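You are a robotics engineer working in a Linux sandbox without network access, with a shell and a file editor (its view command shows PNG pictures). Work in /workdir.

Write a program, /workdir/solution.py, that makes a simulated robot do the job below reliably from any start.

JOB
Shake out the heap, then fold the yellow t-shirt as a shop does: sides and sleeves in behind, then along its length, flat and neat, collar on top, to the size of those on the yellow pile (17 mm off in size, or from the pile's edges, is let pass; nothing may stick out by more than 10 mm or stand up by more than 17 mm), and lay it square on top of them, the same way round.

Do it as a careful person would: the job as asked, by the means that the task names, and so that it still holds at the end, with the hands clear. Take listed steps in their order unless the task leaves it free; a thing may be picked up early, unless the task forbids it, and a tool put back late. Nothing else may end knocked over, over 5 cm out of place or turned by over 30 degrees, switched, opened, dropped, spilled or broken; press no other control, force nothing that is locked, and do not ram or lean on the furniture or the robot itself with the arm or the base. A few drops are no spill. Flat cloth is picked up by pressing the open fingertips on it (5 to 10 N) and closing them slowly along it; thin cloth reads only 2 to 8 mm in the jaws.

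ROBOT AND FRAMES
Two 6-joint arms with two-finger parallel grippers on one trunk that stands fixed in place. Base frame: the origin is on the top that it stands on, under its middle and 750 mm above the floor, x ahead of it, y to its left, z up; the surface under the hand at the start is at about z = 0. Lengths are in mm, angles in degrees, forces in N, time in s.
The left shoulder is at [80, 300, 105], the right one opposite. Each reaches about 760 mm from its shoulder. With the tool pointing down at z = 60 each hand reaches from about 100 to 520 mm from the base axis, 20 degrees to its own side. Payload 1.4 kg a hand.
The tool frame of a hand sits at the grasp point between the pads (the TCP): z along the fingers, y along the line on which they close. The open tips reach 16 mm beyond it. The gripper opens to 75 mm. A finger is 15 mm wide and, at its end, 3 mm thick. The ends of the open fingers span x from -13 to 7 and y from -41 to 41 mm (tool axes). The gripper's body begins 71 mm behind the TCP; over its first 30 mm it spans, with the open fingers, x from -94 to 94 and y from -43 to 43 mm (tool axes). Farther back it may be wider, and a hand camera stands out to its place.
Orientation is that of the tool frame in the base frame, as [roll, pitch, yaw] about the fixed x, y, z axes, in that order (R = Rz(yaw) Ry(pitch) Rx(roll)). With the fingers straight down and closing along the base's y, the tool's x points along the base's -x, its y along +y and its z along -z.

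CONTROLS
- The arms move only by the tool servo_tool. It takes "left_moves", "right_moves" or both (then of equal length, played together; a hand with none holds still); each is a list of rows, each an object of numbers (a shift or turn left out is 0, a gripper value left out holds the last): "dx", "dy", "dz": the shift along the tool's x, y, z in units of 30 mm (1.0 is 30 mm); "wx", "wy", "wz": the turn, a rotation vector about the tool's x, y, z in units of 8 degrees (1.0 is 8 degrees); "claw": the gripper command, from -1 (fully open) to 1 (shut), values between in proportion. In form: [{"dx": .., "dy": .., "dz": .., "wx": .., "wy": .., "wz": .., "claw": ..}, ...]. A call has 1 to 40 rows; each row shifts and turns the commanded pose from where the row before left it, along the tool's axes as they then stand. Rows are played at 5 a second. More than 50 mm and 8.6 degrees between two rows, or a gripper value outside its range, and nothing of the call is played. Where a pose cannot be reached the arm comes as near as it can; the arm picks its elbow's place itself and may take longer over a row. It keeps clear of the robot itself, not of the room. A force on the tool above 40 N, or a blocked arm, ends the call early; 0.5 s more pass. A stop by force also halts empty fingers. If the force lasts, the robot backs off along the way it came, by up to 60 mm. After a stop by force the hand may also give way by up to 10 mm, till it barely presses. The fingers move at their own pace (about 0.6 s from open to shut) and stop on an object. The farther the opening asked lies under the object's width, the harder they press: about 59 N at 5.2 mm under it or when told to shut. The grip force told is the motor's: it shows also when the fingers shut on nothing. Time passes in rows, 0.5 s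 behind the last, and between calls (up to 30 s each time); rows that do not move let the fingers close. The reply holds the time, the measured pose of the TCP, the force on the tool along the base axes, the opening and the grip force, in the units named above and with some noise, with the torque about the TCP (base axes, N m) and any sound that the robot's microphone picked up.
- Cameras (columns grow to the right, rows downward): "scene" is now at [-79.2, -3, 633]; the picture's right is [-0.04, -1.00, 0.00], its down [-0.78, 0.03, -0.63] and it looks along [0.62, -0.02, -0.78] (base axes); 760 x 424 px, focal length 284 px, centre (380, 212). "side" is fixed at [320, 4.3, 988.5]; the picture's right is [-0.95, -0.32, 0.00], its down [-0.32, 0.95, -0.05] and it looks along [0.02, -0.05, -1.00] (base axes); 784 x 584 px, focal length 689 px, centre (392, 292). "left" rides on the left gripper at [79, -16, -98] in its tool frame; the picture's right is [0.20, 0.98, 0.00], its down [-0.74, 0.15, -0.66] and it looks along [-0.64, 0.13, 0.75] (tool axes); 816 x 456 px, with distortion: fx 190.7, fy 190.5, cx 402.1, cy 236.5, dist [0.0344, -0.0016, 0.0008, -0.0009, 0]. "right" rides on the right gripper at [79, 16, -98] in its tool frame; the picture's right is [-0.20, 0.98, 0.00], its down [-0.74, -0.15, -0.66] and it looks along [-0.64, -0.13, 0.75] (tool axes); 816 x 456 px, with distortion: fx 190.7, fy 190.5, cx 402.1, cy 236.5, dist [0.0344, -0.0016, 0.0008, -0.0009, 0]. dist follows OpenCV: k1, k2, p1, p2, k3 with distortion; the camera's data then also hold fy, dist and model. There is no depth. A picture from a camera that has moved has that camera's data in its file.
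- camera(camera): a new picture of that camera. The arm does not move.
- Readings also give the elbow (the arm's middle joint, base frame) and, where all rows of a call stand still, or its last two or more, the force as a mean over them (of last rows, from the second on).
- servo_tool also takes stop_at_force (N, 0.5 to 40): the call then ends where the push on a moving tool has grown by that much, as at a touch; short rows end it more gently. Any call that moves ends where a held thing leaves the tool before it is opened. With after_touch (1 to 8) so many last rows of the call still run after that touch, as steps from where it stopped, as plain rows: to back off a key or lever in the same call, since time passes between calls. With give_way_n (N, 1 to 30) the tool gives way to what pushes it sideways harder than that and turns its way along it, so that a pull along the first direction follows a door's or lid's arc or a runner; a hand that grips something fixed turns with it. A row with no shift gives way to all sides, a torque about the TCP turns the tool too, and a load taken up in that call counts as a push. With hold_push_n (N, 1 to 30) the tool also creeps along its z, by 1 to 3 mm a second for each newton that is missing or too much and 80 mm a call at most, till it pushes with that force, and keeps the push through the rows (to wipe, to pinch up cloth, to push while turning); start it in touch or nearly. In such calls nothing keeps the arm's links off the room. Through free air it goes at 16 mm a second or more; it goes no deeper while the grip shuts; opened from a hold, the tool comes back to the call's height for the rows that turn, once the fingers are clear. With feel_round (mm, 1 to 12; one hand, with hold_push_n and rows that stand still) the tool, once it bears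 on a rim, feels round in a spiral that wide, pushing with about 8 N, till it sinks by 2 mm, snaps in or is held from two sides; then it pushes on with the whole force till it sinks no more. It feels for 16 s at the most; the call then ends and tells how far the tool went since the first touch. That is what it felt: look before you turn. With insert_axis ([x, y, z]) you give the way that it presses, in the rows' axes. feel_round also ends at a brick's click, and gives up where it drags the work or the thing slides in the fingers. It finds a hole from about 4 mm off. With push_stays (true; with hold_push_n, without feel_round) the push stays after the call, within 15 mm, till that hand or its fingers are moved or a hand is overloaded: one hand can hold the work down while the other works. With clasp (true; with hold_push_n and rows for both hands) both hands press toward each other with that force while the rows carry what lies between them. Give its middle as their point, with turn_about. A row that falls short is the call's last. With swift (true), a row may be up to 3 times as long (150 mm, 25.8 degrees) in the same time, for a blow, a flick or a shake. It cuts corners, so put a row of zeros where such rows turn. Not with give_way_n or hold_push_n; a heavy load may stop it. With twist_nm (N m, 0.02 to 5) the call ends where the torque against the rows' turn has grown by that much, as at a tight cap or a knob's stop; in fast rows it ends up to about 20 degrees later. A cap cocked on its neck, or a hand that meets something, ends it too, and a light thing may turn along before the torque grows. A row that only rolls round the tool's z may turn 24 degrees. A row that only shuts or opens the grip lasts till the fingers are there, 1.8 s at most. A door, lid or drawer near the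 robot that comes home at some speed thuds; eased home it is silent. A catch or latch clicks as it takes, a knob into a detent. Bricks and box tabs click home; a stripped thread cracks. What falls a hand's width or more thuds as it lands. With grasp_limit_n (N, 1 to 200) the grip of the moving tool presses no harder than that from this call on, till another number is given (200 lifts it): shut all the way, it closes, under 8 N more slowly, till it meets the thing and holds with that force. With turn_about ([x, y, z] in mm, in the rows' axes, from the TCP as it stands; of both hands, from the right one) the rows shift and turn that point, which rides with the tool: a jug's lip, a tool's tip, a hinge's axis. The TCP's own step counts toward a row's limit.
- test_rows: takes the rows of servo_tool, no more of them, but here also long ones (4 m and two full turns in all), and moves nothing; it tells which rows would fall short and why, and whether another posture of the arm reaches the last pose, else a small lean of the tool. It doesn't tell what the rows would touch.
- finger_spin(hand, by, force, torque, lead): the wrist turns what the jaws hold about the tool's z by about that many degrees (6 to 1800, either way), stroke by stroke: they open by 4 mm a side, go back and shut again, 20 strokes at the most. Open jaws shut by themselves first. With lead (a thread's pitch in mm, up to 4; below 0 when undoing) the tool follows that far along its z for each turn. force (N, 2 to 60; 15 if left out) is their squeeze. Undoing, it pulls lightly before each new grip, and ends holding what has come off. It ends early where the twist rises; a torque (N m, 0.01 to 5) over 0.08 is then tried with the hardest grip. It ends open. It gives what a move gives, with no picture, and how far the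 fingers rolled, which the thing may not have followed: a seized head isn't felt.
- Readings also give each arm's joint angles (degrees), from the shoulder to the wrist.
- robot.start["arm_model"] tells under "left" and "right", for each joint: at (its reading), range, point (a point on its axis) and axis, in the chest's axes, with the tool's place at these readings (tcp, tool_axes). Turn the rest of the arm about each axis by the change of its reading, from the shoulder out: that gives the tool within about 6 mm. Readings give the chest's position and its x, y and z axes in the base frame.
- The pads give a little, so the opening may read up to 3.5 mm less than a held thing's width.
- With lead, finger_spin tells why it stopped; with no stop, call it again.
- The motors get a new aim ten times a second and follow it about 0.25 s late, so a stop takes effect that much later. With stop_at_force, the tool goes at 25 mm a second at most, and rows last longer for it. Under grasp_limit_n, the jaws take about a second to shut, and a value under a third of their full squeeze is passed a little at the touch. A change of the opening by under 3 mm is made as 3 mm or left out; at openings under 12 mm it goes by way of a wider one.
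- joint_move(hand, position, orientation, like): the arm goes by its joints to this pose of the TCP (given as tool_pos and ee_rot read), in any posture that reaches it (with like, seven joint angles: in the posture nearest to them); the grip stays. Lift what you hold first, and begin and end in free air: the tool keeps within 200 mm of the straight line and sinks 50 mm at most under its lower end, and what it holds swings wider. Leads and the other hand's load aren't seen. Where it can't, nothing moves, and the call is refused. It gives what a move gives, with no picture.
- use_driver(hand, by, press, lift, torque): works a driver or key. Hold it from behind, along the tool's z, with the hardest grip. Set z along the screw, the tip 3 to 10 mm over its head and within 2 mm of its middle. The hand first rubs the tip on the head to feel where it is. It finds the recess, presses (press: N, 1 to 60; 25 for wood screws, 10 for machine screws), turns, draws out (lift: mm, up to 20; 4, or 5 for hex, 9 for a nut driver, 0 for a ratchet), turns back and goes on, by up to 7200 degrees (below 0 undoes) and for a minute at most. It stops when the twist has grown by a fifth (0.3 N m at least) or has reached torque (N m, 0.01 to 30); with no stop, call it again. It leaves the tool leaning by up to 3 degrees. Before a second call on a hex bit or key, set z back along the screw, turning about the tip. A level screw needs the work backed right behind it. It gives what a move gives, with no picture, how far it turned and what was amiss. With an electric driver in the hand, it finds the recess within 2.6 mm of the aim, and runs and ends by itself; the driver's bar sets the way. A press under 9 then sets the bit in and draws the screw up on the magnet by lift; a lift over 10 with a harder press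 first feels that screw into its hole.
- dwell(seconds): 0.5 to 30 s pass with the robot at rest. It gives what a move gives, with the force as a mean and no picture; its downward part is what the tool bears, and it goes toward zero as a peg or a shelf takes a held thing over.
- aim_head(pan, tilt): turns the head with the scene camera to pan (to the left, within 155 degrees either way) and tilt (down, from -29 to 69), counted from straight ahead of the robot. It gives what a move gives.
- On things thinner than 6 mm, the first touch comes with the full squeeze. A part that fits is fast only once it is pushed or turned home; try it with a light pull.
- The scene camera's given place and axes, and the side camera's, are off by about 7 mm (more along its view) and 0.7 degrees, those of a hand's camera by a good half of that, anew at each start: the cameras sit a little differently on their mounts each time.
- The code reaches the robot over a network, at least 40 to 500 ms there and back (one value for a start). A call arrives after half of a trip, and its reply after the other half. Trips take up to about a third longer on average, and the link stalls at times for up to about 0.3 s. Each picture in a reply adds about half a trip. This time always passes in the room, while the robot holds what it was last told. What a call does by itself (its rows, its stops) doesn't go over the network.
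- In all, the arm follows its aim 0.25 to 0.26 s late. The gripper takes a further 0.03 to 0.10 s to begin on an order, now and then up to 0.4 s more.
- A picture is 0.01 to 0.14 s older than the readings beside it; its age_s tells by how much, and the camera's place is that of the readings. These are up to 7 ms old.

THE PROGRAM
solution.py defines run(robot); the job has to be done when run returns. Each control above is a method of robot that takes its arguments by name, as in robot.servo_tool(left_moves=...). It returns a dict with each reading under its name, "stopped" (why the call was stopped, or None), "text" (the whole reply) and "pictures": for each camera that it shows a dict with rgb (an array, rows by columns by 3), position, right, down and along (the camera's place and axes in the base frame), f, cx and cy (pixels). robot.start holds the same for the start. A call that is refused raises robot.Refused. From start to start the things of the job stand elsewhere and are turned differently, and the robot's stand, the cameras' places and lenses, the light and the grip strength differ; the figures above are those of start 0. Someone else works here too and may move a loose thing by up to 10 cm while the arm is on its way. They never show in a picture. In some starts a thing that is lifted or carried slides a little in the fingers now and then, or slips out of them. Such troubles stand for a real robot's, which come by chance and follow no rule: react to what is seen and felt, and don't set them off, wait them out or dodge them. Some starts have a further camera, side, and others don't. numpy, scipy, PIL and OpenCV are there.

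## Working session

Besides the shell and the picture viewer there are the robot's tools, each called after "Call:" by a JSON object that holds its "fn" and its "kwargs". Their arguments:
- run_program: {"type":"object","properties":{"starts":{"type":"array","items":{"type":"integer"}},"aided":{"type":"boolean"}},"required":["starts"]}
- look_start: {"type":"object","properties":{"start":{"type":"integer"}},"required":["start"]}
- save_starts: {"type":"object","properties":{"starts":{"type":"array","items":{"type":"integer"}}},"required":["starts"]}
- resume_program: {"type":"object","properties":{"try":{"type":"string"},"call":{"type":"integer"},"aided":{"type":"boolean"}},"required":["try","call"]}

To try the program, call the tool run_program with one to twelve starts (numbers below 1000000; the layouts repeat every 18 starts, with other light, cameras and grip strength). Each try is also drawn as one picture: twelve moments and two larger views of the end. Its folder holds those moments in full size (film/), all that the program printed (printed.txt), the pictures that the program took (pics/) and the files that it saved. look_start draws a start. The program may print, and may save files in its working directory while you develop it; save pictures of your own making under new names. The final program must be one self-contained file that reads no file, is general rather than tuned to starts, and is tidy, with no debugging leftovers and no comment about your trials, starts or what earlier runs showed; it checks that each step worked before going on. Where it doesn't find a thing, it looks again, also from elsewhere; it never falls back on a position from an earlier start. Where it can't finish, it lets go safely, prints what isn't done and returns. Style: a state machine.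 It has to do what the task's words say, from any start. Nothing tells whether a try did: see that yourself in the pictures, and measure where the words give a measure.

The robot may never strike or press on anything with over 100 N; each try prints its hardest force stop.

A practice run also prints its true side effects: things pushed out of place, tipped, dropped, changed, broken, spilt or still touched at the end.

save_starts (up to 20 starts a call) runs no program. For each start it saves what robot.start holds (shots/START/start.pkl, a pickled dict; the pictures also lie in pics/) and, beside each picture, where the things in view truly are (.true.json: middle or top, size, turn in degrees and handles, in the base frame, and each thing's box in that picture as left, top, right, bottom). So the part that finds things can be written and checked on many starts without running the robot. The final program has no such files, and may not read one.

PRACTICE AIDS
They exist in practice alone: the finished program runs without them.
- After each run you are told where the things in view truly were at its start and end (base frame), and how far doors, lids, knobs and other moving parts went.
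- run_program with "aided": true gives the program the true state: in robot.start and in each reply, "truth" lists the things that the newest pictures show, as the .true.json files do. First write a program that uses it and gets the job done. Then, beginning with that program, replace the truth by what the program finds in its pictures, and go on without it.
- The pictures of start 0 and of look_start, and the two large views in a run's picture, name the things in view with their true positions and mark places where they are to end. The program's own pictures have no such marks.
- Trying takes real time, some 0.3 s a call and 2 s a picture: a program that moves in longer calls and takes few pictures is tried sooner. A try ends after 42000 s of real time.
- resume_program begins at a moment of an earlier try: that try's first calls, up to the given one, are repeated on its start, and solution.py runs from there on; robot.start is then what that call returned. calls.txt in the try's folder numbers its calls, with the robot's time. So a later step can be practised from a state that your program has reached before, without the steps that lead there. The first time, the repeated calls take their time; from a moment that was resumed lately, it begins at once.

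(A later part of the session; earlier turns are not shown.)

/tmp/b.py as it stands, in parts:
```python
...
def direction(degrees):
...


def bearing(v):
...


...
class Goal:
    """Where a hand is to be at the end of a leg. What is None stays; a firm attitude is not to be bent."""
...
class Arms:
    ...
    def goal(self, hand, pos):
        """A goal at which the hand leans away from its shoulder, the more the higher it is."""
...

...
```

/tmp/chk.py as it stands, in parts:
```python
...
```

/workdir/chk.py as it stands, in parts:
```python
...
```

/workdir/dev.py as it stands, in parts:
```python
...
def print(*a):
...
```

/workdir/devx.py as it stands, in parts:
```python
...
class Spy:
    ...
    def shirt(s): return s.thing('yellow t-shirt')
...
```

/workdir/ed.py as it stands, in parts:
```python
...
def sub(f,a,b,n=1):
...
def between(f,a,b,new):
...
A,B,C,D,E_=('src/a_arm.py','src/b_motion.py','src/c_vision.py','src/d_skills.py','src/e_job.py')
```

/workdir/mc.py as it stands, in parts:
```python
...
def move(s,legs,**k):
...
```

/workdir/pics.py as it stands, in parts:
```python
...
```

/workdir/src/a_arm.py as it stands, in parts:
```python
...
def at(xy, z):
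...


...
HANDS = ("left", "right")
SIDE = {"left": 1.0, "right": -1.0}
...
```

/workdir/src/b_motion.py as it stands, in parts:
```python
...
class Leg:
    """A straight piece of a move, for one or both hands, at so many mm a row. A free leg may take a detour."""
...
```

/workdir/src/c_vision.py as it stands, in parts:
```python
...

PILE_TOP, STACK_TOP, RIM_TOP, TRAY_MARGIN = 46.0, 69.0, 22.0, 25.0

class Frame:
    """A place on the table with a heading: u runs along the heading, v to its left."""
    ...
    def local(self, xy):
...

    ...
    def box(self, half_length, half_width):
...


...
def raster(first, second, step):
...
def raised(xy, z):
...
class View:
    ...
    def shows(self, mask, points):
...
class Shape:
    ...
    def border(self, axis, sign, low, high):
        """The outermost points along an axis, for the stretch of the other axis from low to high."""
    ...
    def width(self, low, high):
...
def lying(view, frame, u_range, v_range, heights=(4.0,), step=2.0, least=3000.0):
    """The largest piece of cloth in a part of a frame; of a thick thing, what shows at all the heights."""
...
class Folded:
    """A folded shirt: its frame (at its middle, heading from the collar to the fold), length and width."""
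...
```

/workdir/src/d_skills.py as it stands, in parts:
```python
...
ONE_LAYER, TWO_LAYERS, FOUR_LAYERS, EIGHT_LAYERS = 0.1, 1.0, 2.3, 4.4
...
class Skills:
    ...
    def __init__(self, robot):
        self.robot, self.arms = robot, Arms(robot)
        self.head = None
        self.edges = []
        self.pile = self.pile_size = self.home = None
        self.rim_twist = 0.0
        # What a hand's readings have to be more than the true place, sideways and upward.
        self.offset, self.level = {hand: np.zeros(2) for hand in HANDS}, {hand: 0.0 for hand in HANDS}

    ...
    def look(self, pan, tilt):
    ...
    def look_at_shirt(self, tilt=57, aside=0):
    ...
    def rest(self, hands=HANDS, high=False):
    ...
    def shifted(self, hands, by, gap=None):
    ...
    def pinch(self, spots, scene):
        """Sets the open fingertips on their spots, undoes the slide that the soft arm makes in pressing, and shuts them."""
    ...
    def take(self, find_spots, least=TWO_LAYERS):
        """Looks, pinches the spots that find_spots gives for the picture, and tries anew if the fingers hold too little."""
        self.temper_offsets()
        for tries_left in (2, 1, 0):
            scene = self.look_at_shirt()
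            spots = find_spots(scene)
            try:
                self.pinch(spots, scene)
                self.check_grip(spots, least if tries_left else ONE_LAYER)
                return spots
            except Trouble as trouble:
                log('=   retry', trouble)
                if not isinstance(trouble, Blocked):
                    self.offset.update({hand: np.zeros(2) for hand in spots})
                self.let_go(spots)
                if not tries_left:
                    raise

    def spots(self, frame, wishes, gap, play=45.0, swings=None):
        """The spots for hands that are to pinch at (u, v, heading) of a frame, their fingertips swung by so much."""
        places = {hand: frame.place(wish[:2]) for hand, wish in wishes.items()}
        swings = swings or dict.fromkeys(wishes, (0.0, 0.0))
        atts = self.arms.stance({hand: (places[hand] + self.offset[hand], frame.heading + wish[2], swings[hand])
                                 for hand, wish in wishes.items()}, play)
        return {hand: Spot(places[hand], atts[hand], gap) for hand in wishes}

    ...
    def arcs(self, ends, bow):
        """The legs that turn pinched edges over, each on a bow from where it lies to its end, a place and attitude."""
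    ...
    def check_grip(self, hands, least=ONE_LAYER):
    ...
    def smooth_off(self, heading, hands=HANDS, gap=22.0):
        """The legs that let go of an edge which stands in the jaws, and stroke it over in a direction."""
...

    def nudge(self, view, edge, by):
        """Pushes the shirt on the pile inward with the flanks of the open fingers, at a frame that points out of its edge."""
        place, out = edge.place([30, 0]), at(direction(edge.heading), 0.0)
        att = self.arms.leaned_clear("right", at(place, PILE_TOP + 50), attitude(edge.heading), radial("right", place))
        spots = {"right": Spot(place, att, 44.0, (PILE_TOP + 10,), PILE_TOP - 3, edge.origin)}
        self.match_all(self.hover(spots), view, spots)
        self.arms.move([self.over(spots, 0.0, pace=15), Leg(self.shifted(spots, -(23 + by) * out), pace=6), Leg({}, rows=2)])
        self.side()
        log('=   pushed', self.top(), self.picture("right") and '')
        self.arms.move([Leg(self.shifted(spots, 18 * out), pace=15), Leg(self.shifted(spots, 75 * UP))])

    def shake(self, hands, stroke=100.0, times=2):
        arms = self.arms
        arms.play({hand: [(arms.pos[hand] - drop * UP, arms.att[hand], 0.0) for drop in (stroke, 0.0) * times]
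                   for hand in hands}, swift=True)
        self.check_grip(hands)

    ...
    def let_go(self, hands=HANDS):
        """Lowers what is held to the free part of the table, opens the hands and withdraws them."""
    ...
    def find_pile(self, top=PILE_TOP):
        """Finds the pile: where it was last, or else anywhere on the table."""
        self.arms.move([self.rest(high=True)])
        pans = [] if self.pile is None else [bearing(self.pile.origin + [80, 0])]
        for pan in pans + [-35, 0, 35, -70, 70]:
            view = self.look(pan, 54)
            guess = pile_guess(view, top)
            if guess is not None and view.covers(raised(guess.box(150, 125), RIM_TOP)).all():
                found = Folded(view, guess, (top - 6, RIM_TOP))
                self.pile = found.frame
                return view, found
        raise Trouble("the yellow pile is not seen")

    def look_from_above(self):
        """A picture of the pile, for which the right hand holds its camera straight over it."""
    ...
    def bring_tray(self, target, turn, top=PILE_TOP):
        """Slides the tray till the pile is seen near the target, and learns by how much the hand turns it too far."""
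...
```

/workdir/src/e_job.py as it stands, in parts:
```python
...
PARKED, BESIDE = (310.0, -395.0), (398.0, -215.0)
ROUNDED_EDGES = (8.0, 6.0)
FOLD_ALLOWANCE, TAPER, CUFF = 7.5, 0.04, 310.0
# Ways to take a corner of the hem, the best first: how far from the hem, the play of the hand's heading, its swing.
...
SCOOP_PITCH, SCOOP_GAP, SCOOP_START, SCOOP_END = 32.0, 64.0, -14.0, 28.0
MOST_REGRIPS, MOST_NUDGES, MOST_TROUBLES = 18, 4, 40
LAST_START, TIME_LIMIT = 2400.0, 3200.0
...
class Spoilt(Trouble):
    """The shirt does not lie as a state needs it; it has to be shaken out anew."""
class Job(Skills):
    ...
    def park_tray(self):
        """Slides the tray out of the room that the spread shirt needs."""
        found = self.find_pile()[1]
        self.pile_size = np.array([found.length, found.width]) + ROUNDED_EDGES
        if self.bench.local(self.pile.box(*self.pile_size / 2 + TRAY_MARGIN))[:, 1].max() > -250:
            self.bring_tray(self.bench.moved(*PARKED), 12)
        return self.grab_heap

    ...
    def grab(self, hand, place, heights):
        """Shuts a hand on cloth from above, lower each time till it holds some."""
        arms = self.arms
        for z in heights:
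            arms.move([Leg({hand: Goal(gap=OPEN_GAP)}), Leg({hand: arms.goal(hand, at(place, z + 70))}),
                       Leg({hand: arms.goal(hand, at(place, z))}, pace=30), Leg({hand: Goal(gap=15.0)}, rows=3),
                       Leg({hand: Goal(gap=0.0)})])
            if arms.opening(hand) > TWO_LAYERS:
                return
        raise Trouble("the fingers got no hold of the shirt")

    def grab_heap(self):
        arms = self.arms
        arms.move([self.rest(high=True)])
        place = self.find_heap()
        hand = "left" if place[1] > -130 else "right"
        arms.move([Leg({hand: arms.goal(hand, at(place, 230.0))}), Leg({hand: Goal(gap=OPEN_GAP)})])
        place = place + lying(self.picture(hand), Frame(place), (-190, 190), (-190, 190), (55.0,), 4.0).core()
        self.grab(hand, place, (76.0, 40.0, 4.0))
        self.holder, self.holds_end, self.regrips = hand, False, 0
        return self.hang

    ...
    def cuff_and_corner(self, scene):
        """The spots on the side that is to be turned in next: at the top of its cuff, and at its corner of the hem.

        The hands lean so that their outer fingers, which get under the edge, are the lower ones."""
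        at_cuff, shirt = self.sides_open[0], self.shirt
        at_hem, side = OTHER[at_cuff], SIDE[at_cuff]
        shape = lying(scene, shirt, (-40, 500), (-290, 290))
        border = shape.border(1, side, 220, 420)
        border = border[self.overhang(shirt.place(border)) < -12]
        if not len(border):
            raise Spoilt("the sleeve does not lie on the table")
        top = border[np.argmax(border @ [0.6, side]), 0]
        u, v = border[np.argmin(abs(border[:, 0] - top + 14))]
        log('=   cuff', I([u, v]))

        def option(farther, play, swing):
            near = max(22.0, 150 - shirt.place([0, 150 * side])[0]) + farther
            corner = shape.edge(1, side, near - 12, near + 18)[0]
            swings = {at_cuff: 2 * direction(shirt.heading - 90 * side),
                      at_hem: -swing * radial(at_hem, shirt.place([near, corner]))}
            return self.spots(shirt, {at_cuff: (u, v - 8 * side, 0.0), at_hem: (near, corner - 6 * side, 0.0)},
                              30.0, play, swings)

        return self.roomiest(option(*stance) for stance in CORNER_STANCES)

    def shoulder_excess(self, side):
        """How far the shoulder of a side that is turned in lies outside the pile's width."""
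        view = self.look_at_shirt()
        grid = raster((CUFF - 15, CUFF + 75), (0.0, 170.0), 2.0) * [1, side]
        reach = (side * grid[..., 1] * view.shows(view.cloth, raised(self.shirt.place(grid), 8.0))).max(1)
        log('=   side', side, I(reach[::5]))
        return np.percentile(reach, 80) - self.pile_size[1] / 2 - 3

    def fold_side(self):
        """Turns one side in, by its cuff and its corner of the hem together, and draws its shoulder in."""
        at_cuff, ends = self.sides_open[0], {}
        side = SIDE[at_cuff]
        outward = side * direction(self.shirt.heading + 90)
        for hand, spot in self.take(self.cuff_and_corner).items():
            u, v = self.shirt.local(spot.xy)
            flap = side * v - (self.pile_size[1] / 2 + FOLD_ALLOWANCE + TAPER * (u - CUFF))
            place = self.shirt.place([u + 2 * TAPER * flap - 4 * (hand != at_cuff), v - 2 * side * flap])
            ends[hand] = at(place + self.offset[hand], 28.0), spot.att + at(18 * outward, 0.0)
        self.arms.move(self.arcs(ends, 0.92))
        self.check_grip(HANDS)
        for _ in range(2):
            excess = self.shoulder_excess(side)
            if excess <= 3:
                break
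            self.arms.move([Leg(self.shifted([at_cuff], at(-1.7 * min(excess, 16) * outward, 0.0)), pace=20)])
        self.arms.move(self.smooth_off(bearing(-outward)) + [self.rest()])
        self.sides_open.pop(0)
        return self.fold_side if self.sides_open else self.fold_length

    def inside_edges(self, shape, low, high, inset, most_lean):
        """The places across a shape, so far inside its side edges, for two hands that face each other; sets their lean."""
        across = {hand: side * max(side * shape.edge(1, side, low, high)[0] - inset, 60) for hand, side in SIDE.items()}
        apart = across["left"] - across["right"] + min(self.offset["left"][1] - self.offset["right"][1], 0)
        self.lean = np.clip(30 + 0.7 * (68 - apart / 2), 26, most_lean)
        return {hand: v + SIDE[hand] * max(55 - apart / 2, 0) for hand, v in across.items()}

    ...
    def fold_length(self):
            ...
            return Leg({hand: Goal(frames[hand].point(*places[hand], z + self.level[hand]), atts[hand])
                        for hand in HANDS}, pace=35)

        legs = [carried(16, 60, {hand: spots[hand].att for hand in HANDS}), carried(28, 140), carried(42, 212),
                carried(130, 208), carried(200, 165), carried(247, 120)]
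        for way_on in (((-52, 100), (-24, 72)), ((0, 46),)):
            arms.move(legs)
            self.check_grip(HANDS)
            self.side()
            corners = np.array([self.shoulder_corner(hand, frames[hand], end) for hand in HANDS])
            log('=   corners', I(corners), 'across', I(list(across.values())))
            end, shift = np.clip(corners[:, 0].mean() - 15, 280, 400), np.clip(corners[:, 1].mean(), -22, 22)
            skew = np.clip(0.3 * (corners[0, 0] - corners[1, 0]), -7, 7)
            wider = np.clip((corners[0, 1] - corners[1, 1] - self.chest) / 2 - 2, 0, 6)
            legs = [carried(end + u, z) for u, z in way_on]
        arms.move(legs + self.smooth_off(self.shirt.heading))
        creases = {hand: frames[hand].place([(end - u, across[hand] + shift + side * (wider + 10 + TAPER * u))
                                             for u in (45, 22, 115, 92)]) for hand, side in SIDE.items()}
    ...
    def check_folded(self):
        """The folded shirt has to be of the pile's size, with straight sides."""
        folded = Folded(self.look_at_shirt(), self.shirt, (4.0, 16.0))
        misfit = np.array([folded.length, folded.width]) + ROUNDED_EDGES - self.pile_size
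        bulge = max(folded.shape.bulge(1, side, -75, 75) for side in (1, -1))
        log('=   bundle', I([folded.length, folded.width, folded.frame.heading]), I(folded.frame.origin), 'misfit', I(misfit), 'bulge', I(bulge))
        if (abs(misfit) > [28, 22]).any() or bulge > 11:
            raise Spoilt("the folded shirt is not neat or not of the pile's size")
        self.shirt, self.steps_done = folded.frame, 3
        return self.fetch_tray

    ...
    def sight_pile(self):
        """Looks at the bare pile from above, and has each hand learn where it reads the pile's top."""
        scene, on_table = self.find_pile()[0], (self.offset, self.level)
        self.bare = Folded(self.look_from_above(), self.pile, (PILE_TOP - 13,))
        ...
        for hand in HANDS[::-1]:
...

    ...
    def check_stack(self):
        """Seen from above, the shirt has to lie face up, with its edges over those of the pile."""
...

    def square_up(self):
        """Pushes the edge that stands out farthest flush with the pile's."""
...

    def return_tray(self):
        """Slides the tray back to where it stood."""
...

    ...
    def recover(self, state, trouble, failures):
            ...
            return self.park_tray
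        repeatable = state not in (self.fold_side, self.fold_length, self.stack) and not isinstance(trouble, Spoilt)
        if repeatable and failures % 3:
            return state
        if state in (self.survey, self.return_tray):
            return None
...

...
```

```bash
cd /workdir && for s in runs/069_*; do echo $s; grep -h "^=   \(side\|strip\|bundle\|stacked\|cuff\|spread\)" $s/log.txt | cut -c1-150; done
```

```text
runs/069_start234
=   spread [441, 159, 222, 212, 1] [130, -6]
=   cuff [332, 223]
=   side 1.0 [94, 94, 94, 94, 96, 98, 96, 96, 98]
=   cuff [352, -187]
=   cuff [318, -213]
=   side -1.0 [0, 0, 94, 94, 98, 100, 100, 102, 102]
=   strip [438, 81, -1] [122, 3] [[74, -73], [81, -81], [90, -88], [97, -92]]
=   strip [432, 82, -2] [121, 2] [[75, -70], [82, -85], [94, -86], [105, -86]]
=   strip [432, 82, -3] [121, 4] [[74, -70], [82, -84], [95, -85], [107, -83]]
=   bundle [210, 185, 185] [370, -17] misfit [-13, -2] bulge 3
=   stacked bare [220, 179] print [-21, 21] over [16, -4, 2, 4, 1, -1, 2, 3, 14] bulge 6
=   spread [450, 159, 190, 240, 1] [128, -5]
=   cuff [370, 189]
=   side 1.0 [94, 96, 96, 98, 98, 98, 98, 100, 100]
=   cuff [338, -235]
=   cuff [338, -237]
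=   side -1.0 [88, 88, 88, 90, 90, 92, 92, 92, 92]
=   strip [442, 75, 3] [109, -15] [[66, -66], [77, -77], [84, -81], [97, -86]]
runs/069_start236
runs/069_start237
=   spread [432, 159, 210, 242, 7] [129, 3]
=   cuff [336, 211]
=   cuff [336, 211]
runs/069_start239
=   spread [388, 159, 246, 250, 0] [128, 9]
=   cuff [324, 239]
=   side 1.0 [76, 78, 78, 82, 86, 90, 94, 98, 98]
=   cuff [312, -231]
=   side -1.0 [0, 34, 48, 66, 78, 82, 84, 88, 90]
=   strip [397, 79, -3] [123, 18] [[73, -71], [79, -81], [83, -81], [93, -77]]
=   bundle [206, 172, 175] [385, 4] misfit [-14, -9] bulge 11
=   stacked bare [226, 181] print [-9, 8] over [11, -13, 9, -5, 1, -2, -4, 7, 11] bulge 14
runs/069_start241
=   spread [387, 155, 242, 196, -3] [122, 8]
=   cuff [320, 245]
=   side 1.0 [90, 90, 90, 92, 92, 94, 94, 92, 90]
=   cuff [348, -191]
=   cuff [342, -191]
=   side -1.0 [0, 86, 86, 86, 86, 86, 86, 86, 86]
=   strip [393, 82, -5] [120, 14] [[76, -76], [82, -83], [88, -85], [93, -85]]
=   strip [398, 82, -5] [116, 13] [[74, -78], [83, -83], [89, -83], [95, -83]]
=   strip [404, 82, -3] [112, 9] [[76, -77], [83, -82], [85, -87], [89, -91]]
=   bundle [212, 180, 178] [367, -11] misfit [-4, -1] bulge 3
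=   stacked bare [225, 181] print [-30, -1] over [9, -9, 6, 6, -1, -5, 4, 4, 7] bulge 6
runs/069_start242
=   spread [435, 159, 204, 238, -1] [121, 9]
=   cuff [346, 203]
=   side 1.0 [92, 96, 96, 96, 98, 96, 96, 98, 98]
=   cuff [316, -231]
=   side -1.0 [88, 88, 90, 88, 76, 0, 0, 0, 0]
=   strip [433, 84, 3] [105, -9] [[83, -78], [86, -87], [86, -87], [88, -95]]
=   bundle [205, 179, 181] [368, -2] misfit [-18, -7] bulge 3
=   stacked bare [223, 182] print [-2, -3] over [3, -13, 11, 3, 6, 9, -8, 8, 1] bulge 5
runs/069_start244
=   spread [437, 158, 198, 240, 8] [128, -7]
=   spread [438, 158, 194, 230, 6] [136, -11]
=   cuff [348, 193]
=   side 1.0 [78, 78, 76, 76, 78, 76, 76, 78, 78]
=   cuff [326, -223]
=   side -1.0 [76, 76, 78, 80, 80, 82, 80, 82, 84]
=   strip [427, 72, 8] [140, -6] [[69, -69], [73, -73], [73, -73], [79, -73]]
=   bundle [209, 152, 192] [403, 30] misfit [-17, -20] bulge 3
=   stacked bare [230, 186] print [6, 11] over [-2, -7, -6, -12, 7, 8, -11, -8, -5] bulge 3
runs/069_start245
=   spread [443, 159, 248, 190, 7] [125, -21]
=   cuff [318, 245]
=   side 1.0 [78, 78, 76, 76, 76, 74, 74, 74, 74]
=   cuff [364, -183]
=   side -1.0 [76, 76, 56, 56, 56, 76, 80, 80, 82]
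=   strip [442, 75, 6] [119, -23] [[73, -70], [75, -77], [78, -76], [76, -77]]
=   bundle [217, 160, 183] [399, 3] misfit [-12, -15] bulge 3
runs/069_start246
=   spread [446, 153, 172, 206, 0] [137, 7]
=   cuff [380, 171]
=   cuff [384, 171]
=   cuff [390, 175]
runs/069_start248
=   spread [445, 160, 234, 246, 19] [142, -112]
=   cuff [284, 225]
=   side 1.0 [96, 96, 96, 96, 96, 100, 108, 112, 104]
=   side 1.0 [94, 92, 92, 92, 94, 96, 98, 104, 104]
=   cuff [324, -235]
=   cuff [324, -243]
=   side -1.0 [98, 100, 100, 100, 100, 102, 102, 104, 104]
=   strip [434, 85, 19] [138, -125] [[83, -86], [85, -85], [87, -88], [90, -92]]
=   strip [434, 85, 19] [134, -128] [[81, -85], [85, -84], [87, -87], [94, -89]]
=   bundle [214, 177, 203] [394, -48] misfit [-6, -12] bulge 11
=   spread [424, 158, 240, 220, 20] [154, -110]
=   cuff [274, 231]
=   side 1.0 [96, 96, 96, 96, 98, 102, 104, 106, 102]
=   side 1.0 [96, 96, 96, 96, 96, 98, 100, 104, 102]
=   cuff [310, -211]
=   cuff [302, -225]
=   cuff [314, -231]
runs/069_start249
=   spread [390, 159, 240, 212, 1] [135, -9]
=   cuff [332, 237]
=   side 1.0 [82, 84, 86, 88, 88, 90, 92, 92, 92]
=   cuff [332, -207]
=   side -1.0 [88, 90, 94, 94, 96, 92, 94, 96, 98]
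=   strip [401, 81, 0] [134, -5] [[79, -74], [76, -82], [91, -82], [102, -82]]
=   bundle [210, 182, 181] [405, 6] misfit [-15, 3] bulge 4
=   stacked bare [220, 176] print [-6, -6] over [-9, -7, 13, 8, 5, -2, -11, 14, -10] bulge 3
runs/069_start251
```

```bash
cd /workdir && cp -r src /tmp/src_bak_071 && cat > /tmp/e1.py <<'E'
exec(open('/workdir/ed.py').read())
import re
# nudge out
between(D,'    def nudge(self','    def shake(self','')
between(E_,'    def square_up(self','    def return_tray(self','')
sub(E_,'MOST_REGRIPS, MOST_NUDGES, MOST_TROUBLES = 18, 4, 40','MOST_REGRIPS, MOST_TROUBLES = 18, 40')
E
cat ed.py; python /tmp/e1.py; grep -n "def shake\|def return_tray" src/*.py; grep -n "pile_size" src/*.py devx.py dry5.py mc.py; sed -n '/def check_stack/,/def return_tray/p' /tmp/src_bak_068/e_job.py
```

```text
import re
def sub(f,a,b,n=1):
    s=open(f).read(); assert s.count(a)>=1,(f,a); 
    if n==1: assert s.count(a)==1,(f,a,s.count(a))
    open(f,'w').write(s.replace(a,b))
def between(f,a,b,new):
    s=open(f).read(); i=s.index(a); k=s.index(b,i+1); open(f,'w').write(s[:i]+new+s[k:])
A,B,C,D,E_=('src/a_arm.py','src/b_motion.py','src/c_vision.py','src/d_skills.py','src/e_job.py')
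src/d_skills.py:258:    def shake(self, hands, stroke=100.0, times=2):
src/e_job.py:509:    def return_tray(self):
src/d_skills.py:44:        self.pile = self.pile_size = self.home = None
src/d_skills.py:65:        corners = self.pile.box(*self.pile_size / 2 + 12)
src/d_skills.py:332:        place = pile.point(0, -self.pile_size[1] / 2 - TRAY_MARGIN - out, z)
src/d_skills.py:343:            view, rim = self.picture("right"), pile.moved(0, -self.pile_size[1] / 2 - TRAY_MARGIN)
src/e_job.py:46:        self.pile_size = np.array([found.length, found.width]) + ROUNDED_EDGES
src/e_job.py:47:        if self.bench.local(self.pile.box(*self.pile_size / 2 + TRAY_MARGIN))[:, 1].max() > -250:
src/e_job.py:284:        return np.percentile(reach, 80) - self.pile_size[1] / 2 - 3
src/e_job.py:293:            flap = side * v - (self.pile_size[1] / 2 + FOLD_ALLOWANCE + TAPER * (u - CUFF))
src/e_job.py:318:        width = self.pile_size[1]
src/e_job.py:383:        misfit = np.array([folded.length, folded.width]) + ROUNDED_EDGES - self.pile_size
src/e_job.py:396:        edge = self.shirt.box(*self.pile_size / 2)[:, 1].min()
src/e_job.py:397:        self.bring_tray(Frame((BESIDE[0], min(BESIDE[1], edge - 12 - TRAY_MARGIN - self.pile_size[1] / 2))), 7)
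src/e_job.py:450:        arms, half = self.arms, self.pile_size[0] / 2
devx.py:78:    j=Dev(robot); j.pile=Frame(pile[:2],pile[2]); j.pile_size=np.array([224,186.])
devx.py:94:        v=View(load(f)); g=pile_guess(v,PILE_TOP); found=Folded(v,g,(PILE_TOP-6,RIM_TOP)); j.pile=found.frame; j.pile_size=np.array([found.length,found.width])+ROUNDED_EDGES
devx.py:96:    log('edges',[(round(bearing(e[0])),e[1]) for e in j.edges],'pile',I(j.pile.origin),round(j.pile.heading),j.pile_size)
dry5.py:5:    j=job(); prep(j); j.pile_size=np.array([227,187.]); g['table_edges']=lambda v:[(direction(a),o) for a,o in EDGES[kind]]; j.survey(); j.top=lambda:0; return j
    def check_stack(self):
        """Seen from above, the shirt has to lie face up, with its edges over those of the pile."""
        bare = self.bare
        shape = lying(self.look_from_above(), bare.frame, (-170, 170), (-150, 150), (PILE_TOP + 12,), 1.5)
        self.arms.move([self.rest(high=True)])
        if shape.print_area < 0.6 * bare.shape.print_area:
            raise Spoilt("the shirt does not lie face up")
        half_length, half_width = (np.array([bare.length, bare.width]) + ROUNDED_EDGES) / 2
        over = [side * shape.edge(1, side, u, u + 50)[0] - half_width for side in (1, -1) for u in (-85, 45)]
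        over += [shape.edge(0, 1, v, v + 50)[0] - half_length for v in (-75, 25)] + [-shape.extent(0)[0] - half_length]
        bulge = max(shape.bulge(1, 1, -75, 75), shape.bulge(1, -1, -75, 75), shape.bulge(0, 1, -60, 60))
        log('=   stacked', 'bare', I([bare.length, bare.width]), 'print', I(shape.marks.mean(0) - bare.shape.marks.mean(0)), 'over', I(over), 'bulge', I(bulge))
        ahead, aside = shape.marks.mean(0) - bare.shape.marks.mean(0)
        if max(over) > 14 or bulge > 10 or not -28 < ahead < 8 or abs(aside) > 24:
            raise Spoilt("the shirt does not lie square on the pile")
        self.steps_done = 4
        return self.return_tray

    def return_tray(self):
```

```bash
cd /workdir && grep -h '"folded yellow' runs/06*/log.txt | grep -o '"size": \[[^]]*\]' | sort | uniq -c; cat shots/*/pics/*scene.true.json 2>/dev/null | python -c "
import sys,re,collections
t=re.sub(r'\s+','',sys.stdin.read()); print(collections.Counter(re.findall(r'foldedyellowt-shirt.*?\"size\":(\[.*?\])',t)))"; cat /tmp/cs2.py
```

```text
    276 "size": [189.0, 229.0, 21.0]
Counter({'[189.0,229.0,21.0]': 112})
import sys; sys.path.insert(0,'/workdir')
from pics import *
import json
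for _f in sorted(glob.glob('/workdir/src/[a-c]_*.py')): exec(open(_f).read())
ims=[];lab=[]
for d in dirs(sys.argv[1]):
    n=d.split('start')[-1]
    if len(sys.argv)>2 and n not in sys.argv[2].split(','): continue
    A=listing(d); f=lambda st,c:[e for e in A if e[0]==st and e[2]==c]
    L=open(d+'/log.txt').read().split('\n'); idx=[k for k,l in enumerate(L) if l.startswith('= check_stack')]
    for i,e in zip(idx,f('check_stack','right')):
        T=[json.loads(x.split('TRUTH ')[1]) for x in L[i:i+7] if 'TRUTH' in x]
        s=T[0]; p=max([t for t in T if t['name'].startswith('folded')],key=lambda t:t['centre'][2]); tp=Frame(p['centre'],p['yaw']-90)
        vb=View(load([b for b in f('sight_pile','right') if b[1]<e[1]][-1][3])); v=View(load(e[3]))
        fr=Folded(vb,tp,(PILE_TOP-13,)).frame
        g=raster((-150,165),(-135,135),0.6)[::-1,::-1]
        px=lambda uv:(int((135-uv[1])/.6),int((165-uv[0])/.6))
        P=raised(fr.place(g),PILE_TOP+12); im=np.clip(np.stack([v.sample(v.picture['rgb'][...,k],P) for k in (2,1,0)],-1)*1.25,0,255).astype(np.uint8).copy()
        cv2.rectangle(im,px((114.5,94.5)),px((-114.5,-94.5)),(255,255,255),1)
        for q in list(tp.local(np.array(s['corners'])))+[tp.local(np.array(s['neck']))]: cv2.circle(im,px(q),4,(255,0,255),-1)
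        for q in list(tp.local(np.array(s['own_corners'])))[:2]: cv2.circle(im,px(q),4,(255,255,0),-1)
        ims.append(im); lab.append(n)
montage(ims,4,450,'v/a.png',lab)
```

```bash
cd /workdir && cat > /tmp/e2.py <<'E'
exec(open('/workdir/ed.py').read())
sub(C,'PILE_TOP, STACK_TOP, RIM_TOP, TRAY_MARGIN = 46.0, 69.0, 22.0, 25.0','PILE_TOP, STACK_TOP, RIM_TOP = 46.0, 69.0, 22.0\n# Half of the length and of the width.\nPILE_HALF, TRAY_HALF = np.array([114.5, 94.5]), np.array([140.0, 118.0])')
sub(D,'self.pile = self.pile_size = self.home = None','self.pile = self.home = None')
sub(D,'self.pile.box(*self.pile_size / 2 + 12)','self.pile.box(*PILE_HALF + 12)')
sub(D,'-self.pile_size[1] / 2 - TRAY_MARGIN','-TRAY_HALF[1]',2)
between(E_,'        found = self.find_pile()[1]','            self.bring_tray(self.bench','''        self.find_pile()
        if self.bench.local(self.pile.box(*TRAY_HALF))[:, 1].max() > -250:
''')
sub(E_,'ROUNDED_EDGES = (8.0, 6.0)','ROUNDED_EDGES = (6.0, 5.0)')
sub(E_,'FOLD_ALLOWANCE, TAPER, CUFF = 7.5, 0.04, 310.0','FOLD_ALLOWANCE, SPRING_BACK, TAPER, CUFF = 10.5, 6.0, 0.04, 310.0')
between(E_,'    def shoulder_excess','    def inside_edges','''    def shoulder_excess(self, side):
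        """How far the shoulder of a side that is turned in will lie outside the pile's width."""
        view = self.look_at_shirt()
        grid = raster((CUFF - 15, CUFF + 95), (0.0, 170.0), 1.0) * [1, side]
        reach = (side * grid[..., 1] * view.shows(view.cloth, raised(self.shirt.place(grid), 8.0))).max(1)
        log('=   side', side, I(reach[::10]))
        return np.percentile(reach, 80) + SPRING_BACK - PILE_HALF[1]

    def fold_side(self):
        """Turns one side in, by its cuff and its corner of the hem together, and draws its shoulder in."""
        at_cuff, ends = self.sides_open[0], {}
        side = SIDE[at_cuff]
        outward = side * direction(self.shirt.heading + 90)
        for hand, spot in self.take(self.cuff_and_corner).items():
            u, v = self.shirt.local(spot.xy)
            flap = side * v - (PILE_HALF[1] + FOLD_ALLOWANCE + TAPER * (u - CUFF))
            place = self.shirt.place([u + (-10 if hand == at_cuff else 0), v - 2 * side * flap])
            ends[hand] = at(place + self.offset[hand], 28.0), spot.att + at(18 * outward, 0.0)
        self.arms.move(self.arcs(ends, 0.92))
        self.check_grip(HANDS)
        drawn, pull = 0.0, at(-2.0 * outward - direction(self.shirt.heading), 0.0)
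        while (excess := min(self.shoulder_excess(side), 10, 20 - drawn)) > 2:
            self.arms.move([Leg(self.shifted([at_cuff], excess * pull), pace=20)])
            drawn += excess
        self.arms.move(self.smooth_off(bearing(-outward)) + [self.rest()])
        self.sides_open.pop(0)
        return self.fold_side if self.sides_open else self.fold_length

''')
sub(E_,'''        width = self.pile_size[1]
        if abs(2 * strip.half + 10 - width) > 25 or strip.shape.width(CUFF, CUFF + 50) > width + 26:
''','''        misfit = np.array([strip.shape.width(u, u + 50) for u in (110, 210, 320)]) + 2 * (SPRING_BACK - PILE_HALF[1])
        if misfit.max() > 22 or misfit.min() < -30 or misfit[1:].mean() < -15:
''')
sub(E_,'+ ROUNDED_EDGES - self.pile_size','+ ROUNDED_EDGES - 2 * PILE_HALF')
sub(E_,'(abs(misfit) > [28, 22]).any()','(abs(misfit) > [26, 16]).any()')
sub(E_,'''        edge = self.shirt.box(*self.pile_size / 2)[:, 1].min()
        self.bring_tray(Frame((BESIDE[0], min(BESIDE[1], edge - 12 - TRAY_MARGIN - self.pile_size[1] / 2))), 7)''','''        edge = self.shirt.box(*PILE_HALF)[:, 1].min()
        self.bring_tray(Frame((BESIDE[0], min(BESIDE[1], edge - 10 - TRAY_HALF[1]))), 7)''')
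sub(E_,'self.pile_size[0] / 2','PILE_HALF[0]')
between(E_,'    def check_stack','    def return_tray','''    def check_stack(self):
        """Seen from above, the shirt has to lie face up, with its edges over those of the pile."""
        bare = self.bare
        shape = lying(self.look_from_above(), bare.frame, (-170, 170), (-150, 150), (PILE_TOP + 12,), 1.5)
        self.arms.move([self.rest(high=True)])
        if shape.print_area < 0.6 * bare.shape.print_area:
            raise Spoilt("the shirt does not lie face up")
        half = (np.array([bare.length, bare.width]) + ROUNDED_EDGES) / 2

        def beyond(axis, sign, low, high):
            return np.percentile(sign * shape.border(axis, sign, low, high)[:, axis], 90) - half[axis]

        over = np.array([[beyond(0, sign, -75, 75) for sign in (1, -1)], [beyond(1, sign, -100, 105) for sign in (1, -1)]])
        bulge = max(shape.bulge(1, 1, -75, 75), shape.bulge(1, -1, -75, 75), shape.bulge(0, 1, -60, 60))
        ahead, aside = shape.marks.mean(0) - bare.shape.marks.mean(0)
        log('=   stacked', 'bare', I([bare.length, bare.width]), 'print', I([ahead, aside]), 'over', I(over), 'bulge', I(bulge))
        log('=   truly', self.top())
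        if over.max() > 14 or over.sum(1).max() > 16 or bulge > 10 or not -33 < ahead < 8 or abs(aside) > 24:
            raise Spoilt("the shirt does not lie square on the pile")
        self.steps_done = 4
        return self.return_tray

''')
sub(E_,'Leg({hand: arms.goal(hand, at(place, z))}, pace=30), Leg({hand: Goal(gap=15.0)}, rows=3),\n                       Leg({hand: Goal(gap=0.0)})])','Leg({hand: arms.goal(hand, at(place, z))}, pace=max(z / 2.5, 8)),\n                       Leg({hand: Goal(gap=15.0)}, rows=3), Leg({hand: Goal(gap=0.0)})])')
E
python /tmp/e2.py; python chk.py; python --version; grep -n -B12 -A8 "42\b.*N\|stopped\|force" runs/069_start237/log.txt | cut -c1-230 | head -80
```

```text
undefined {'log', 'I'}
self undefined set()
unused {'Job', '_', 'run'}
long [1080, 1323, 1397, 1465, 1579]
Python 3.13.15
200-=   crowding [2.2, 0.5]
201- #139 [3438s t=306.6]    | l13 [452,246,53] e[122,-74,-177] a[26,2,4] F[0,1,2] g30.0/0 | r13 [134,171,49] e[-196,491,-181] a[26,-2,-4] F[2,5,1] g30.0/0
202- #140 [3439s t=] camera left 
203- #141 [3440s t=] camera right 
204-    match left [438, 246] offset [0, -2] level 2 moved 12
205-    match right [150, 158] offset [-16, 8] level -0 moved 3
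206- #142 [3451s t=309.7]    | l6 [442,244,16] e[-8,-1,-37] a[20,0,7] F[-1,0,5] g30.0/0 | r6 [133,166,23] e[-1,-2,-27] a[-10,1,-16] F[2,4,8] g30.0/0
207-    match left [438, 246] offset [6, 0] level -5 moved 6
208-    match right [150, 158] offset [-16, 9] level 3 moved 2
209- #143 [3460s t=310.7]    | l1 [436,246,22] e[-2,2,14] a[20,0,7] F[0,0,-2] g30.0/0 | r1 [133,164,37] e[0,-2,37] a[-10,1,-16] F[-1,-1,-1] g30.0/0
210- #144 [3473s t=312.8]    | l6 [448,246,15] e[10,1,-12] a[20,0,7] F[-1,0,9] g30.0/0 | r6 [132,168,23] e[-1,2,-11] a[-10,1,-16] F[4,6,6] g30.0/0
211- #145 [3569s t=323.8]    | l3 [453,242,16] e[9,-3,15] a[20,0,7] F[0,0,7] g1.5/54 | r3 [132,167,24] e[-1,0,20] a[-10,1,-16] F[1,1,5] g1.1/3
212: #146 [3593s t=326.1]   stopped in row 4 (right hand): the held thing left the tool; the commanded pose is now the measured one | l12 [447,212,87] e[6,-34,87] a[20,0,7] F[-1,0,-2] g1.5/54 | r12 [136,144,58] e[2,-22,54] a[-10,1
213:   >> stopped in row 4 (right hand): the held thing left the tool; the commanded pose is now the measured one
214:= TROUBLE Trouble a move was stopped | line ['move', 'play']
215- #147 [3603s t=327.7]    | l3 [446,212,154] e[0,0,67] a[20,3,7] F[-3,1,-2] g29.6/0 | r3 [138,148,121] e[2,3,63] a[-11,4,-16] F[2,7,2] g29.6/0
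216- #148 [3605s t=330.9]    | l12 [330,317,230] e[-117,105,78] a[20,3,7] F[0,1,-2] g29.6/0 | r12 [327,-318,226] e[191,-462,102] a[-10,9,-16] F[-2,1,-4] g29.6/0
217-= park_tray t=330.9 #148
218- #149 [3606s t=332.9]    | l5 [271,316,400] e[-59,-4,170] a[26,2,4] F[-1,-1,1] g29.6/0 | r5 [270,-322,399] e[-60,-2,169] a[26,-2,-4] F[0,-1,2] g29.6/0
219- #150 [3607s t=334.7] aim_head  
220- #151 [3608s t=] camera scene  [[143,-148,8],[113,148,8],[441,269,4],[490,-193,7]] n[548,61,2] open 0.97 top 26.0
221-= grab_heap t=334.7 #151
222- #152 [3609s t=336.3]    | l1 [271,316,400] e[1,-4,0] a[62,6,5] F[-1,0,0] g29.6/0 | r1 [270,-323,399] e[0,-3,-1] a[62,-6,-5] F[0,0,0] g29.6/0
223- #153 [3610s t=338.3] aim_head  
224- #154 [3610s t=] camera scene  [[143,-148,8],[113,148,8],[441,269,4],[490,-193,7]] n[548,61,2] open 0.97 top 26.0
225- #155 [3612s t=341.9]    | l9 [307,32,230] e[37,-288,-170] a[62,6,5] F[1,-1,0] g74.9/0
226- #156 [3613s t=] camera left 
227- #157 [3616s t=346.6]    | l11 [378,27,78] e[73,-3,-152] a[21,-23,-48] F[-1,0,0] g0.0/41
228- #158 [3618s t=350.9]    | l9 [381,25,40] e[0,0,-36] a[8,-7,-41] F[0,0,1] g0.0/42
229: #159 [3623s t=353.3]   stopped in row 6 (left hand): the force on the tool passed its limit at 42 N (the readings are from after the stop); the commanded pose is now the measured one | l9 [381,23,21] e[0,-2,-19] a[8,-7,-41] F
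230:   >> stopped in row 6 (left hand): the force on the tool passed its limit at 42 N (the readings are from after the stop); the commanded pose is now the measured one
231:= TROUBLE Trouble a move was stopped | line ['grab', 'move', 'play']
232- #160 [3637s t=355.3]    | l3 [382,23,78] e[1,0,58] a[8,-7,-40] F[-3,4,-2] g29.3/0 | r3 [267,-319,463] e[-3,1,63] a[62,-6,-5] F[0,0,-4] g29.6/0
233- #161 [3638s t=357.7]    | l8 [331,324,228] e[-50,301,143] a[8,-7,-40] F[4,-1,2] g29.3/0 | r8 [326,-321,228] e[56,-1,-236] a[69,-7,-5] F[-2,-1,-4] g29.6/0
234-= grab_heap t=357.7 #161
235- #162 [3640s t=359.6]    | l5 [270,319,395] e[-60,-1,165] a[26,2,4] F[0,0,-4] g29.3/0 | r5 [272,-322,398] e[-58,-2,168] a[26,-2,-4] F[0,0,-2] g29.6/0
236- #163 [3640s t=] camera scene  [[156,-147,9],[117,146,8],[440,268,4],[485,-190,8]] n[543,61,2] open 0.94 top 24.0
237- #164 [3642s t=363.3]    | l9 [305,35,234] e[35,-285,-166] a[62,6,5] F[-1,1,-1] g74.9/0
238- #165 [3643s t=] camera left 
239- #166 [3646s t=368.0]    | l11 [379,31,77] e[74,-1,-153] a[21,-23,-48] F[-1,0,0] g0.0/42
```

```bash
cd /workdir && cat > /tmp/e3.py <<'E'
exec(open('/workdir/ed.py').read())
sub(E_,'(76.0, 40.0, 4.0)','(76.0, 40.0, 6.0)')
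sub(E_,'abs(border[:, 0] - top + 14)','abs(border[:, 0] - top + 19 + 14 * self.misses)')
between(D,'        for tries_left in (2, 1, 0):','    def spots(self','''        for misses in range(3):
            self.misses, scene = misses, self.look_at_shirt()
            spots = find_spots(scene)
            try:
                self.pinch(spots, scene)
                self.check_grip(spots, least if misses < 2 else ONE_LAYER)
                return spots
            except Trouble as trouble:
                log('=   retry', trouble)
                if not isinstance(trouble, Blocked):
                    self.offset.update({hand: np.zeros(2) for hand in spots})
                self.let_go(spots)
                if misses == 2:
                    raise

''')
sub(D,'        self.rim_twist = 0.0\n','        self.rim_twist, self.misses = 0.0, 0\n')
sub(E_,'''        repeatable = state not in (self.fold_side, self.fold_length, self.stack) and not isinstance(trouble, Spoilt)
        if repeatable and failures % 3:
            return state
''','''        if failures % 3 and state not in (self.fold_length, self.stack) and not isinstance(trouble, Spoilt):
            return self.take_hem if state == self.fold_side else state
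''')
sub(E_,'''        self.side()
        arms.move(self.smooth_off(self.pile.heading, gap=48.0)''','''        log('=   laid', self.look(bearing(self.pile.origin + [80, 0]), 54) and self.top())
        arms.move(self.smooth_off(self.pile.heading, gap=48.0)''')
sub(D,'''                found = Folded(view, guess, (top - 6, RIM_TOP))
                self.pile = found.frame
                return view, found
''','''                self.pile = Folded(view, guess, (top - 6, RIM_TOP)).frame
                return view
''')
sub(E_,'self.find_pile()[0]','self.find_pile()')
E
python /tmp/e3.py; python chk.py; cat dry5.py; for k in plain slant; do OMP_NUM_THREADS=1 python dry5.py $k > /tmp/dry_$k.txt 2>&1 & done; wait; grep -h "TROUBLE\|Error\|lay from\|^[a-z_]* *$" /tmp/dry_plain.txt /tmp/dry_slant.txt | head -60
```

```text
undefined {'log', 'I'}
self undefined set()
unused {'_', 'Job', 'run'}
long [1079, 1322, 1396, 1464, 1578]
exec(open('/workdir/dry4.py').read().split("if __name__=='__main__':\n for")[0])
g=globals(); realFolded=Folded
EDGES={'plain':((0,555),(90,425),(180,190),(-90,900)),'slant':((-45,895),(45,398),(135,428),(-135,350))}
def J(kind):
    j=job(); prep(j); j.pile_size=np.array([227,187.]); g['table_edges']=lambda v:[(direction(a),o) for a,o in EDGES[kind]]; j.survey(); j.top=lambda:0; return j
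for kind in sys.argv[1:] or EDGES:
    j=J(kind); B=j.bench; print('=====',kind,I(B.origin),B.heading)
    for half,tilt,dep in ((240,0,215),(225,4,260),(150,0,420),(165,30,390),(165,-30,330),(220,0,340),(220,20,400),(190,-24,300)):
        j=J(kind); j.arms.move([j.abreast(400,half,490)]); j.half_span=half; j.drape=D(tilt=tilt,middle=-2*tilt,depth=dep)
        show(f'lay {half} {tilt} {dep}',j,j.lay_lower_edge)
    for holder in HANDS:
      for L in (200,320,520):
        j=J(kind); j.holder=holder; j.holds_end=True; j.arms.move([Leg({holder:Goal(np.array([300,50*SIDE[holder],30.]),attitude(-40*SIDE[holder]),0.)},free=True)])
        j.look_at_hanging=lambda h:D(t=(0,550-L)); j.take=lambda f:tip_take(j,*((-20,-60) if kind=='slant' and j.holder=='left' else (20,30)))(f); show(f'hang {holder} {L}',j,j.hang)
        if L>400:
            j.tauten=lambda *a:j.arms.move([j.abreast(400,230,490)]) or 230; show('  stretch',j,j.stretch); show('  trade',j,j.trade)
    for name in ('turn_over','spread'):
        j=J(kind); j.arms.gap=dict(left=0.,right=0.); j.arms.move([j.along_hem(BASE,420,146,490,82)]); j.half_span=146; show(name,j,getattr(j,name))
    for fr in (Frame((330,-110),66),Frame((330,0),0),B.moved(122,0)):
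        j=J(kind); sp=j.spots(fr,{h:(0,SIDE[h]*142,-90*SIDE[h]) for h in HANDS},34.)
        j.take=lambda f:j.pinch(sp,None); j.half_span=142; j.look_at_hanging=lambda h:D(depths=lambda:[0],print_depth=lambda:None)
        show(f'take {I(fr.origin)} {fr.heading} {[I(s.att) for s in sp.values()]}',j,j.take_hem)
    def take(f,*a):
        sp=f(None); j.pinch(sp,None); return sp
    for reach,vv in ((180,0),(220,0),(210,-22),(210,22)):
        j=J(kind); j.shirt=B.moved(130,vv,-vv/5); j.sides_open=list(HANDS); j.take=take
        g['lying']=lambda *a:D(border=lambda ax,sg,*k:np.array([[u,sg*reach] for u in range(240,340,5)],float),edge=lambda ax,sg,lo,hi:[(158 if lo<100 else 110)*sg])
        show(f'side {reach}',j,j.fold_side); show('side',j,j.fold_side)
    for hx,hy,off,e in ((120,12,((3,-20),(0,-10)),80),(135,0,((0,0),(0,0)),78),(125,-10,((-12,-8),(-10,12)),80),(135,0,((5,10),(5,-10)),82)):
        j=J(kind); j.shirt=B.moved(hx,hy,1); j.offset={h:np.array(o,float) for h,o in zip(HANDS,off)}
        g['Spread']=lambda sc,f,h:D(frame=f,length=430,half=88,shape=D(edge=lambda ax,sg,*k:[e*sg if ax else 0],width=lambda *a:176))
        j.take=take; j.shoulder_corner=lambda h,f,g:np.array([358,92*SIDE[h]])
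        show(f'len {off}',j,j.fold_length)
    for o in ((372,0,188),(405,-10,175)):
        j=J(kind); j.shirt=B.moved(*o); g['Folded']=lambda sc,f,h:D(frame=f); show('flatten',j,j.flatten)
        j.pile=B.moved(*PARKED); j.sight_rim=lambda:(j.arms.move([Leg(j.rim_goal(j.pile,150,10,22.)),Leg(j.rim_goal(j.pile,70,6))]),j.pile)[1]
        j.arms.move([j.rest(high=True)]); show('slide',j,lambda:j.slide_tray(Frame((392,-225 if kind=='plain' else -260),1)))
        j.find_pile=lambda:(D(light=0,sample=lambda *a:np.ones((175,164))),None); j.picture=lambda c:D(light=0,sample=lambda *a:np.zeros((175,164)))
        j.arms.move([j.rest(high=True)]); realShape=Shape; g['Shape']=lambda *a:D(tip=lambda w,d:np.array([12,-47*np.sign(w[1])])); show('sight',j,j.sight_pile); g['Shape']=realShape
        g['lying']=lambda *a:D(edge=lambda ax,sg,*k:[88*sg if ax else -108]); j.take=take
        show('stack',j,j.stack); show('pats',j,j.flatten_stack); show('above',j,lambda:(j.look_from_above(),j.arms.move([j.rest(high=True)])))
AttributeError: 'tuple' object has no attribute 'sample'
AttributeError: 'tuple' object has no attribute 'sample'
```

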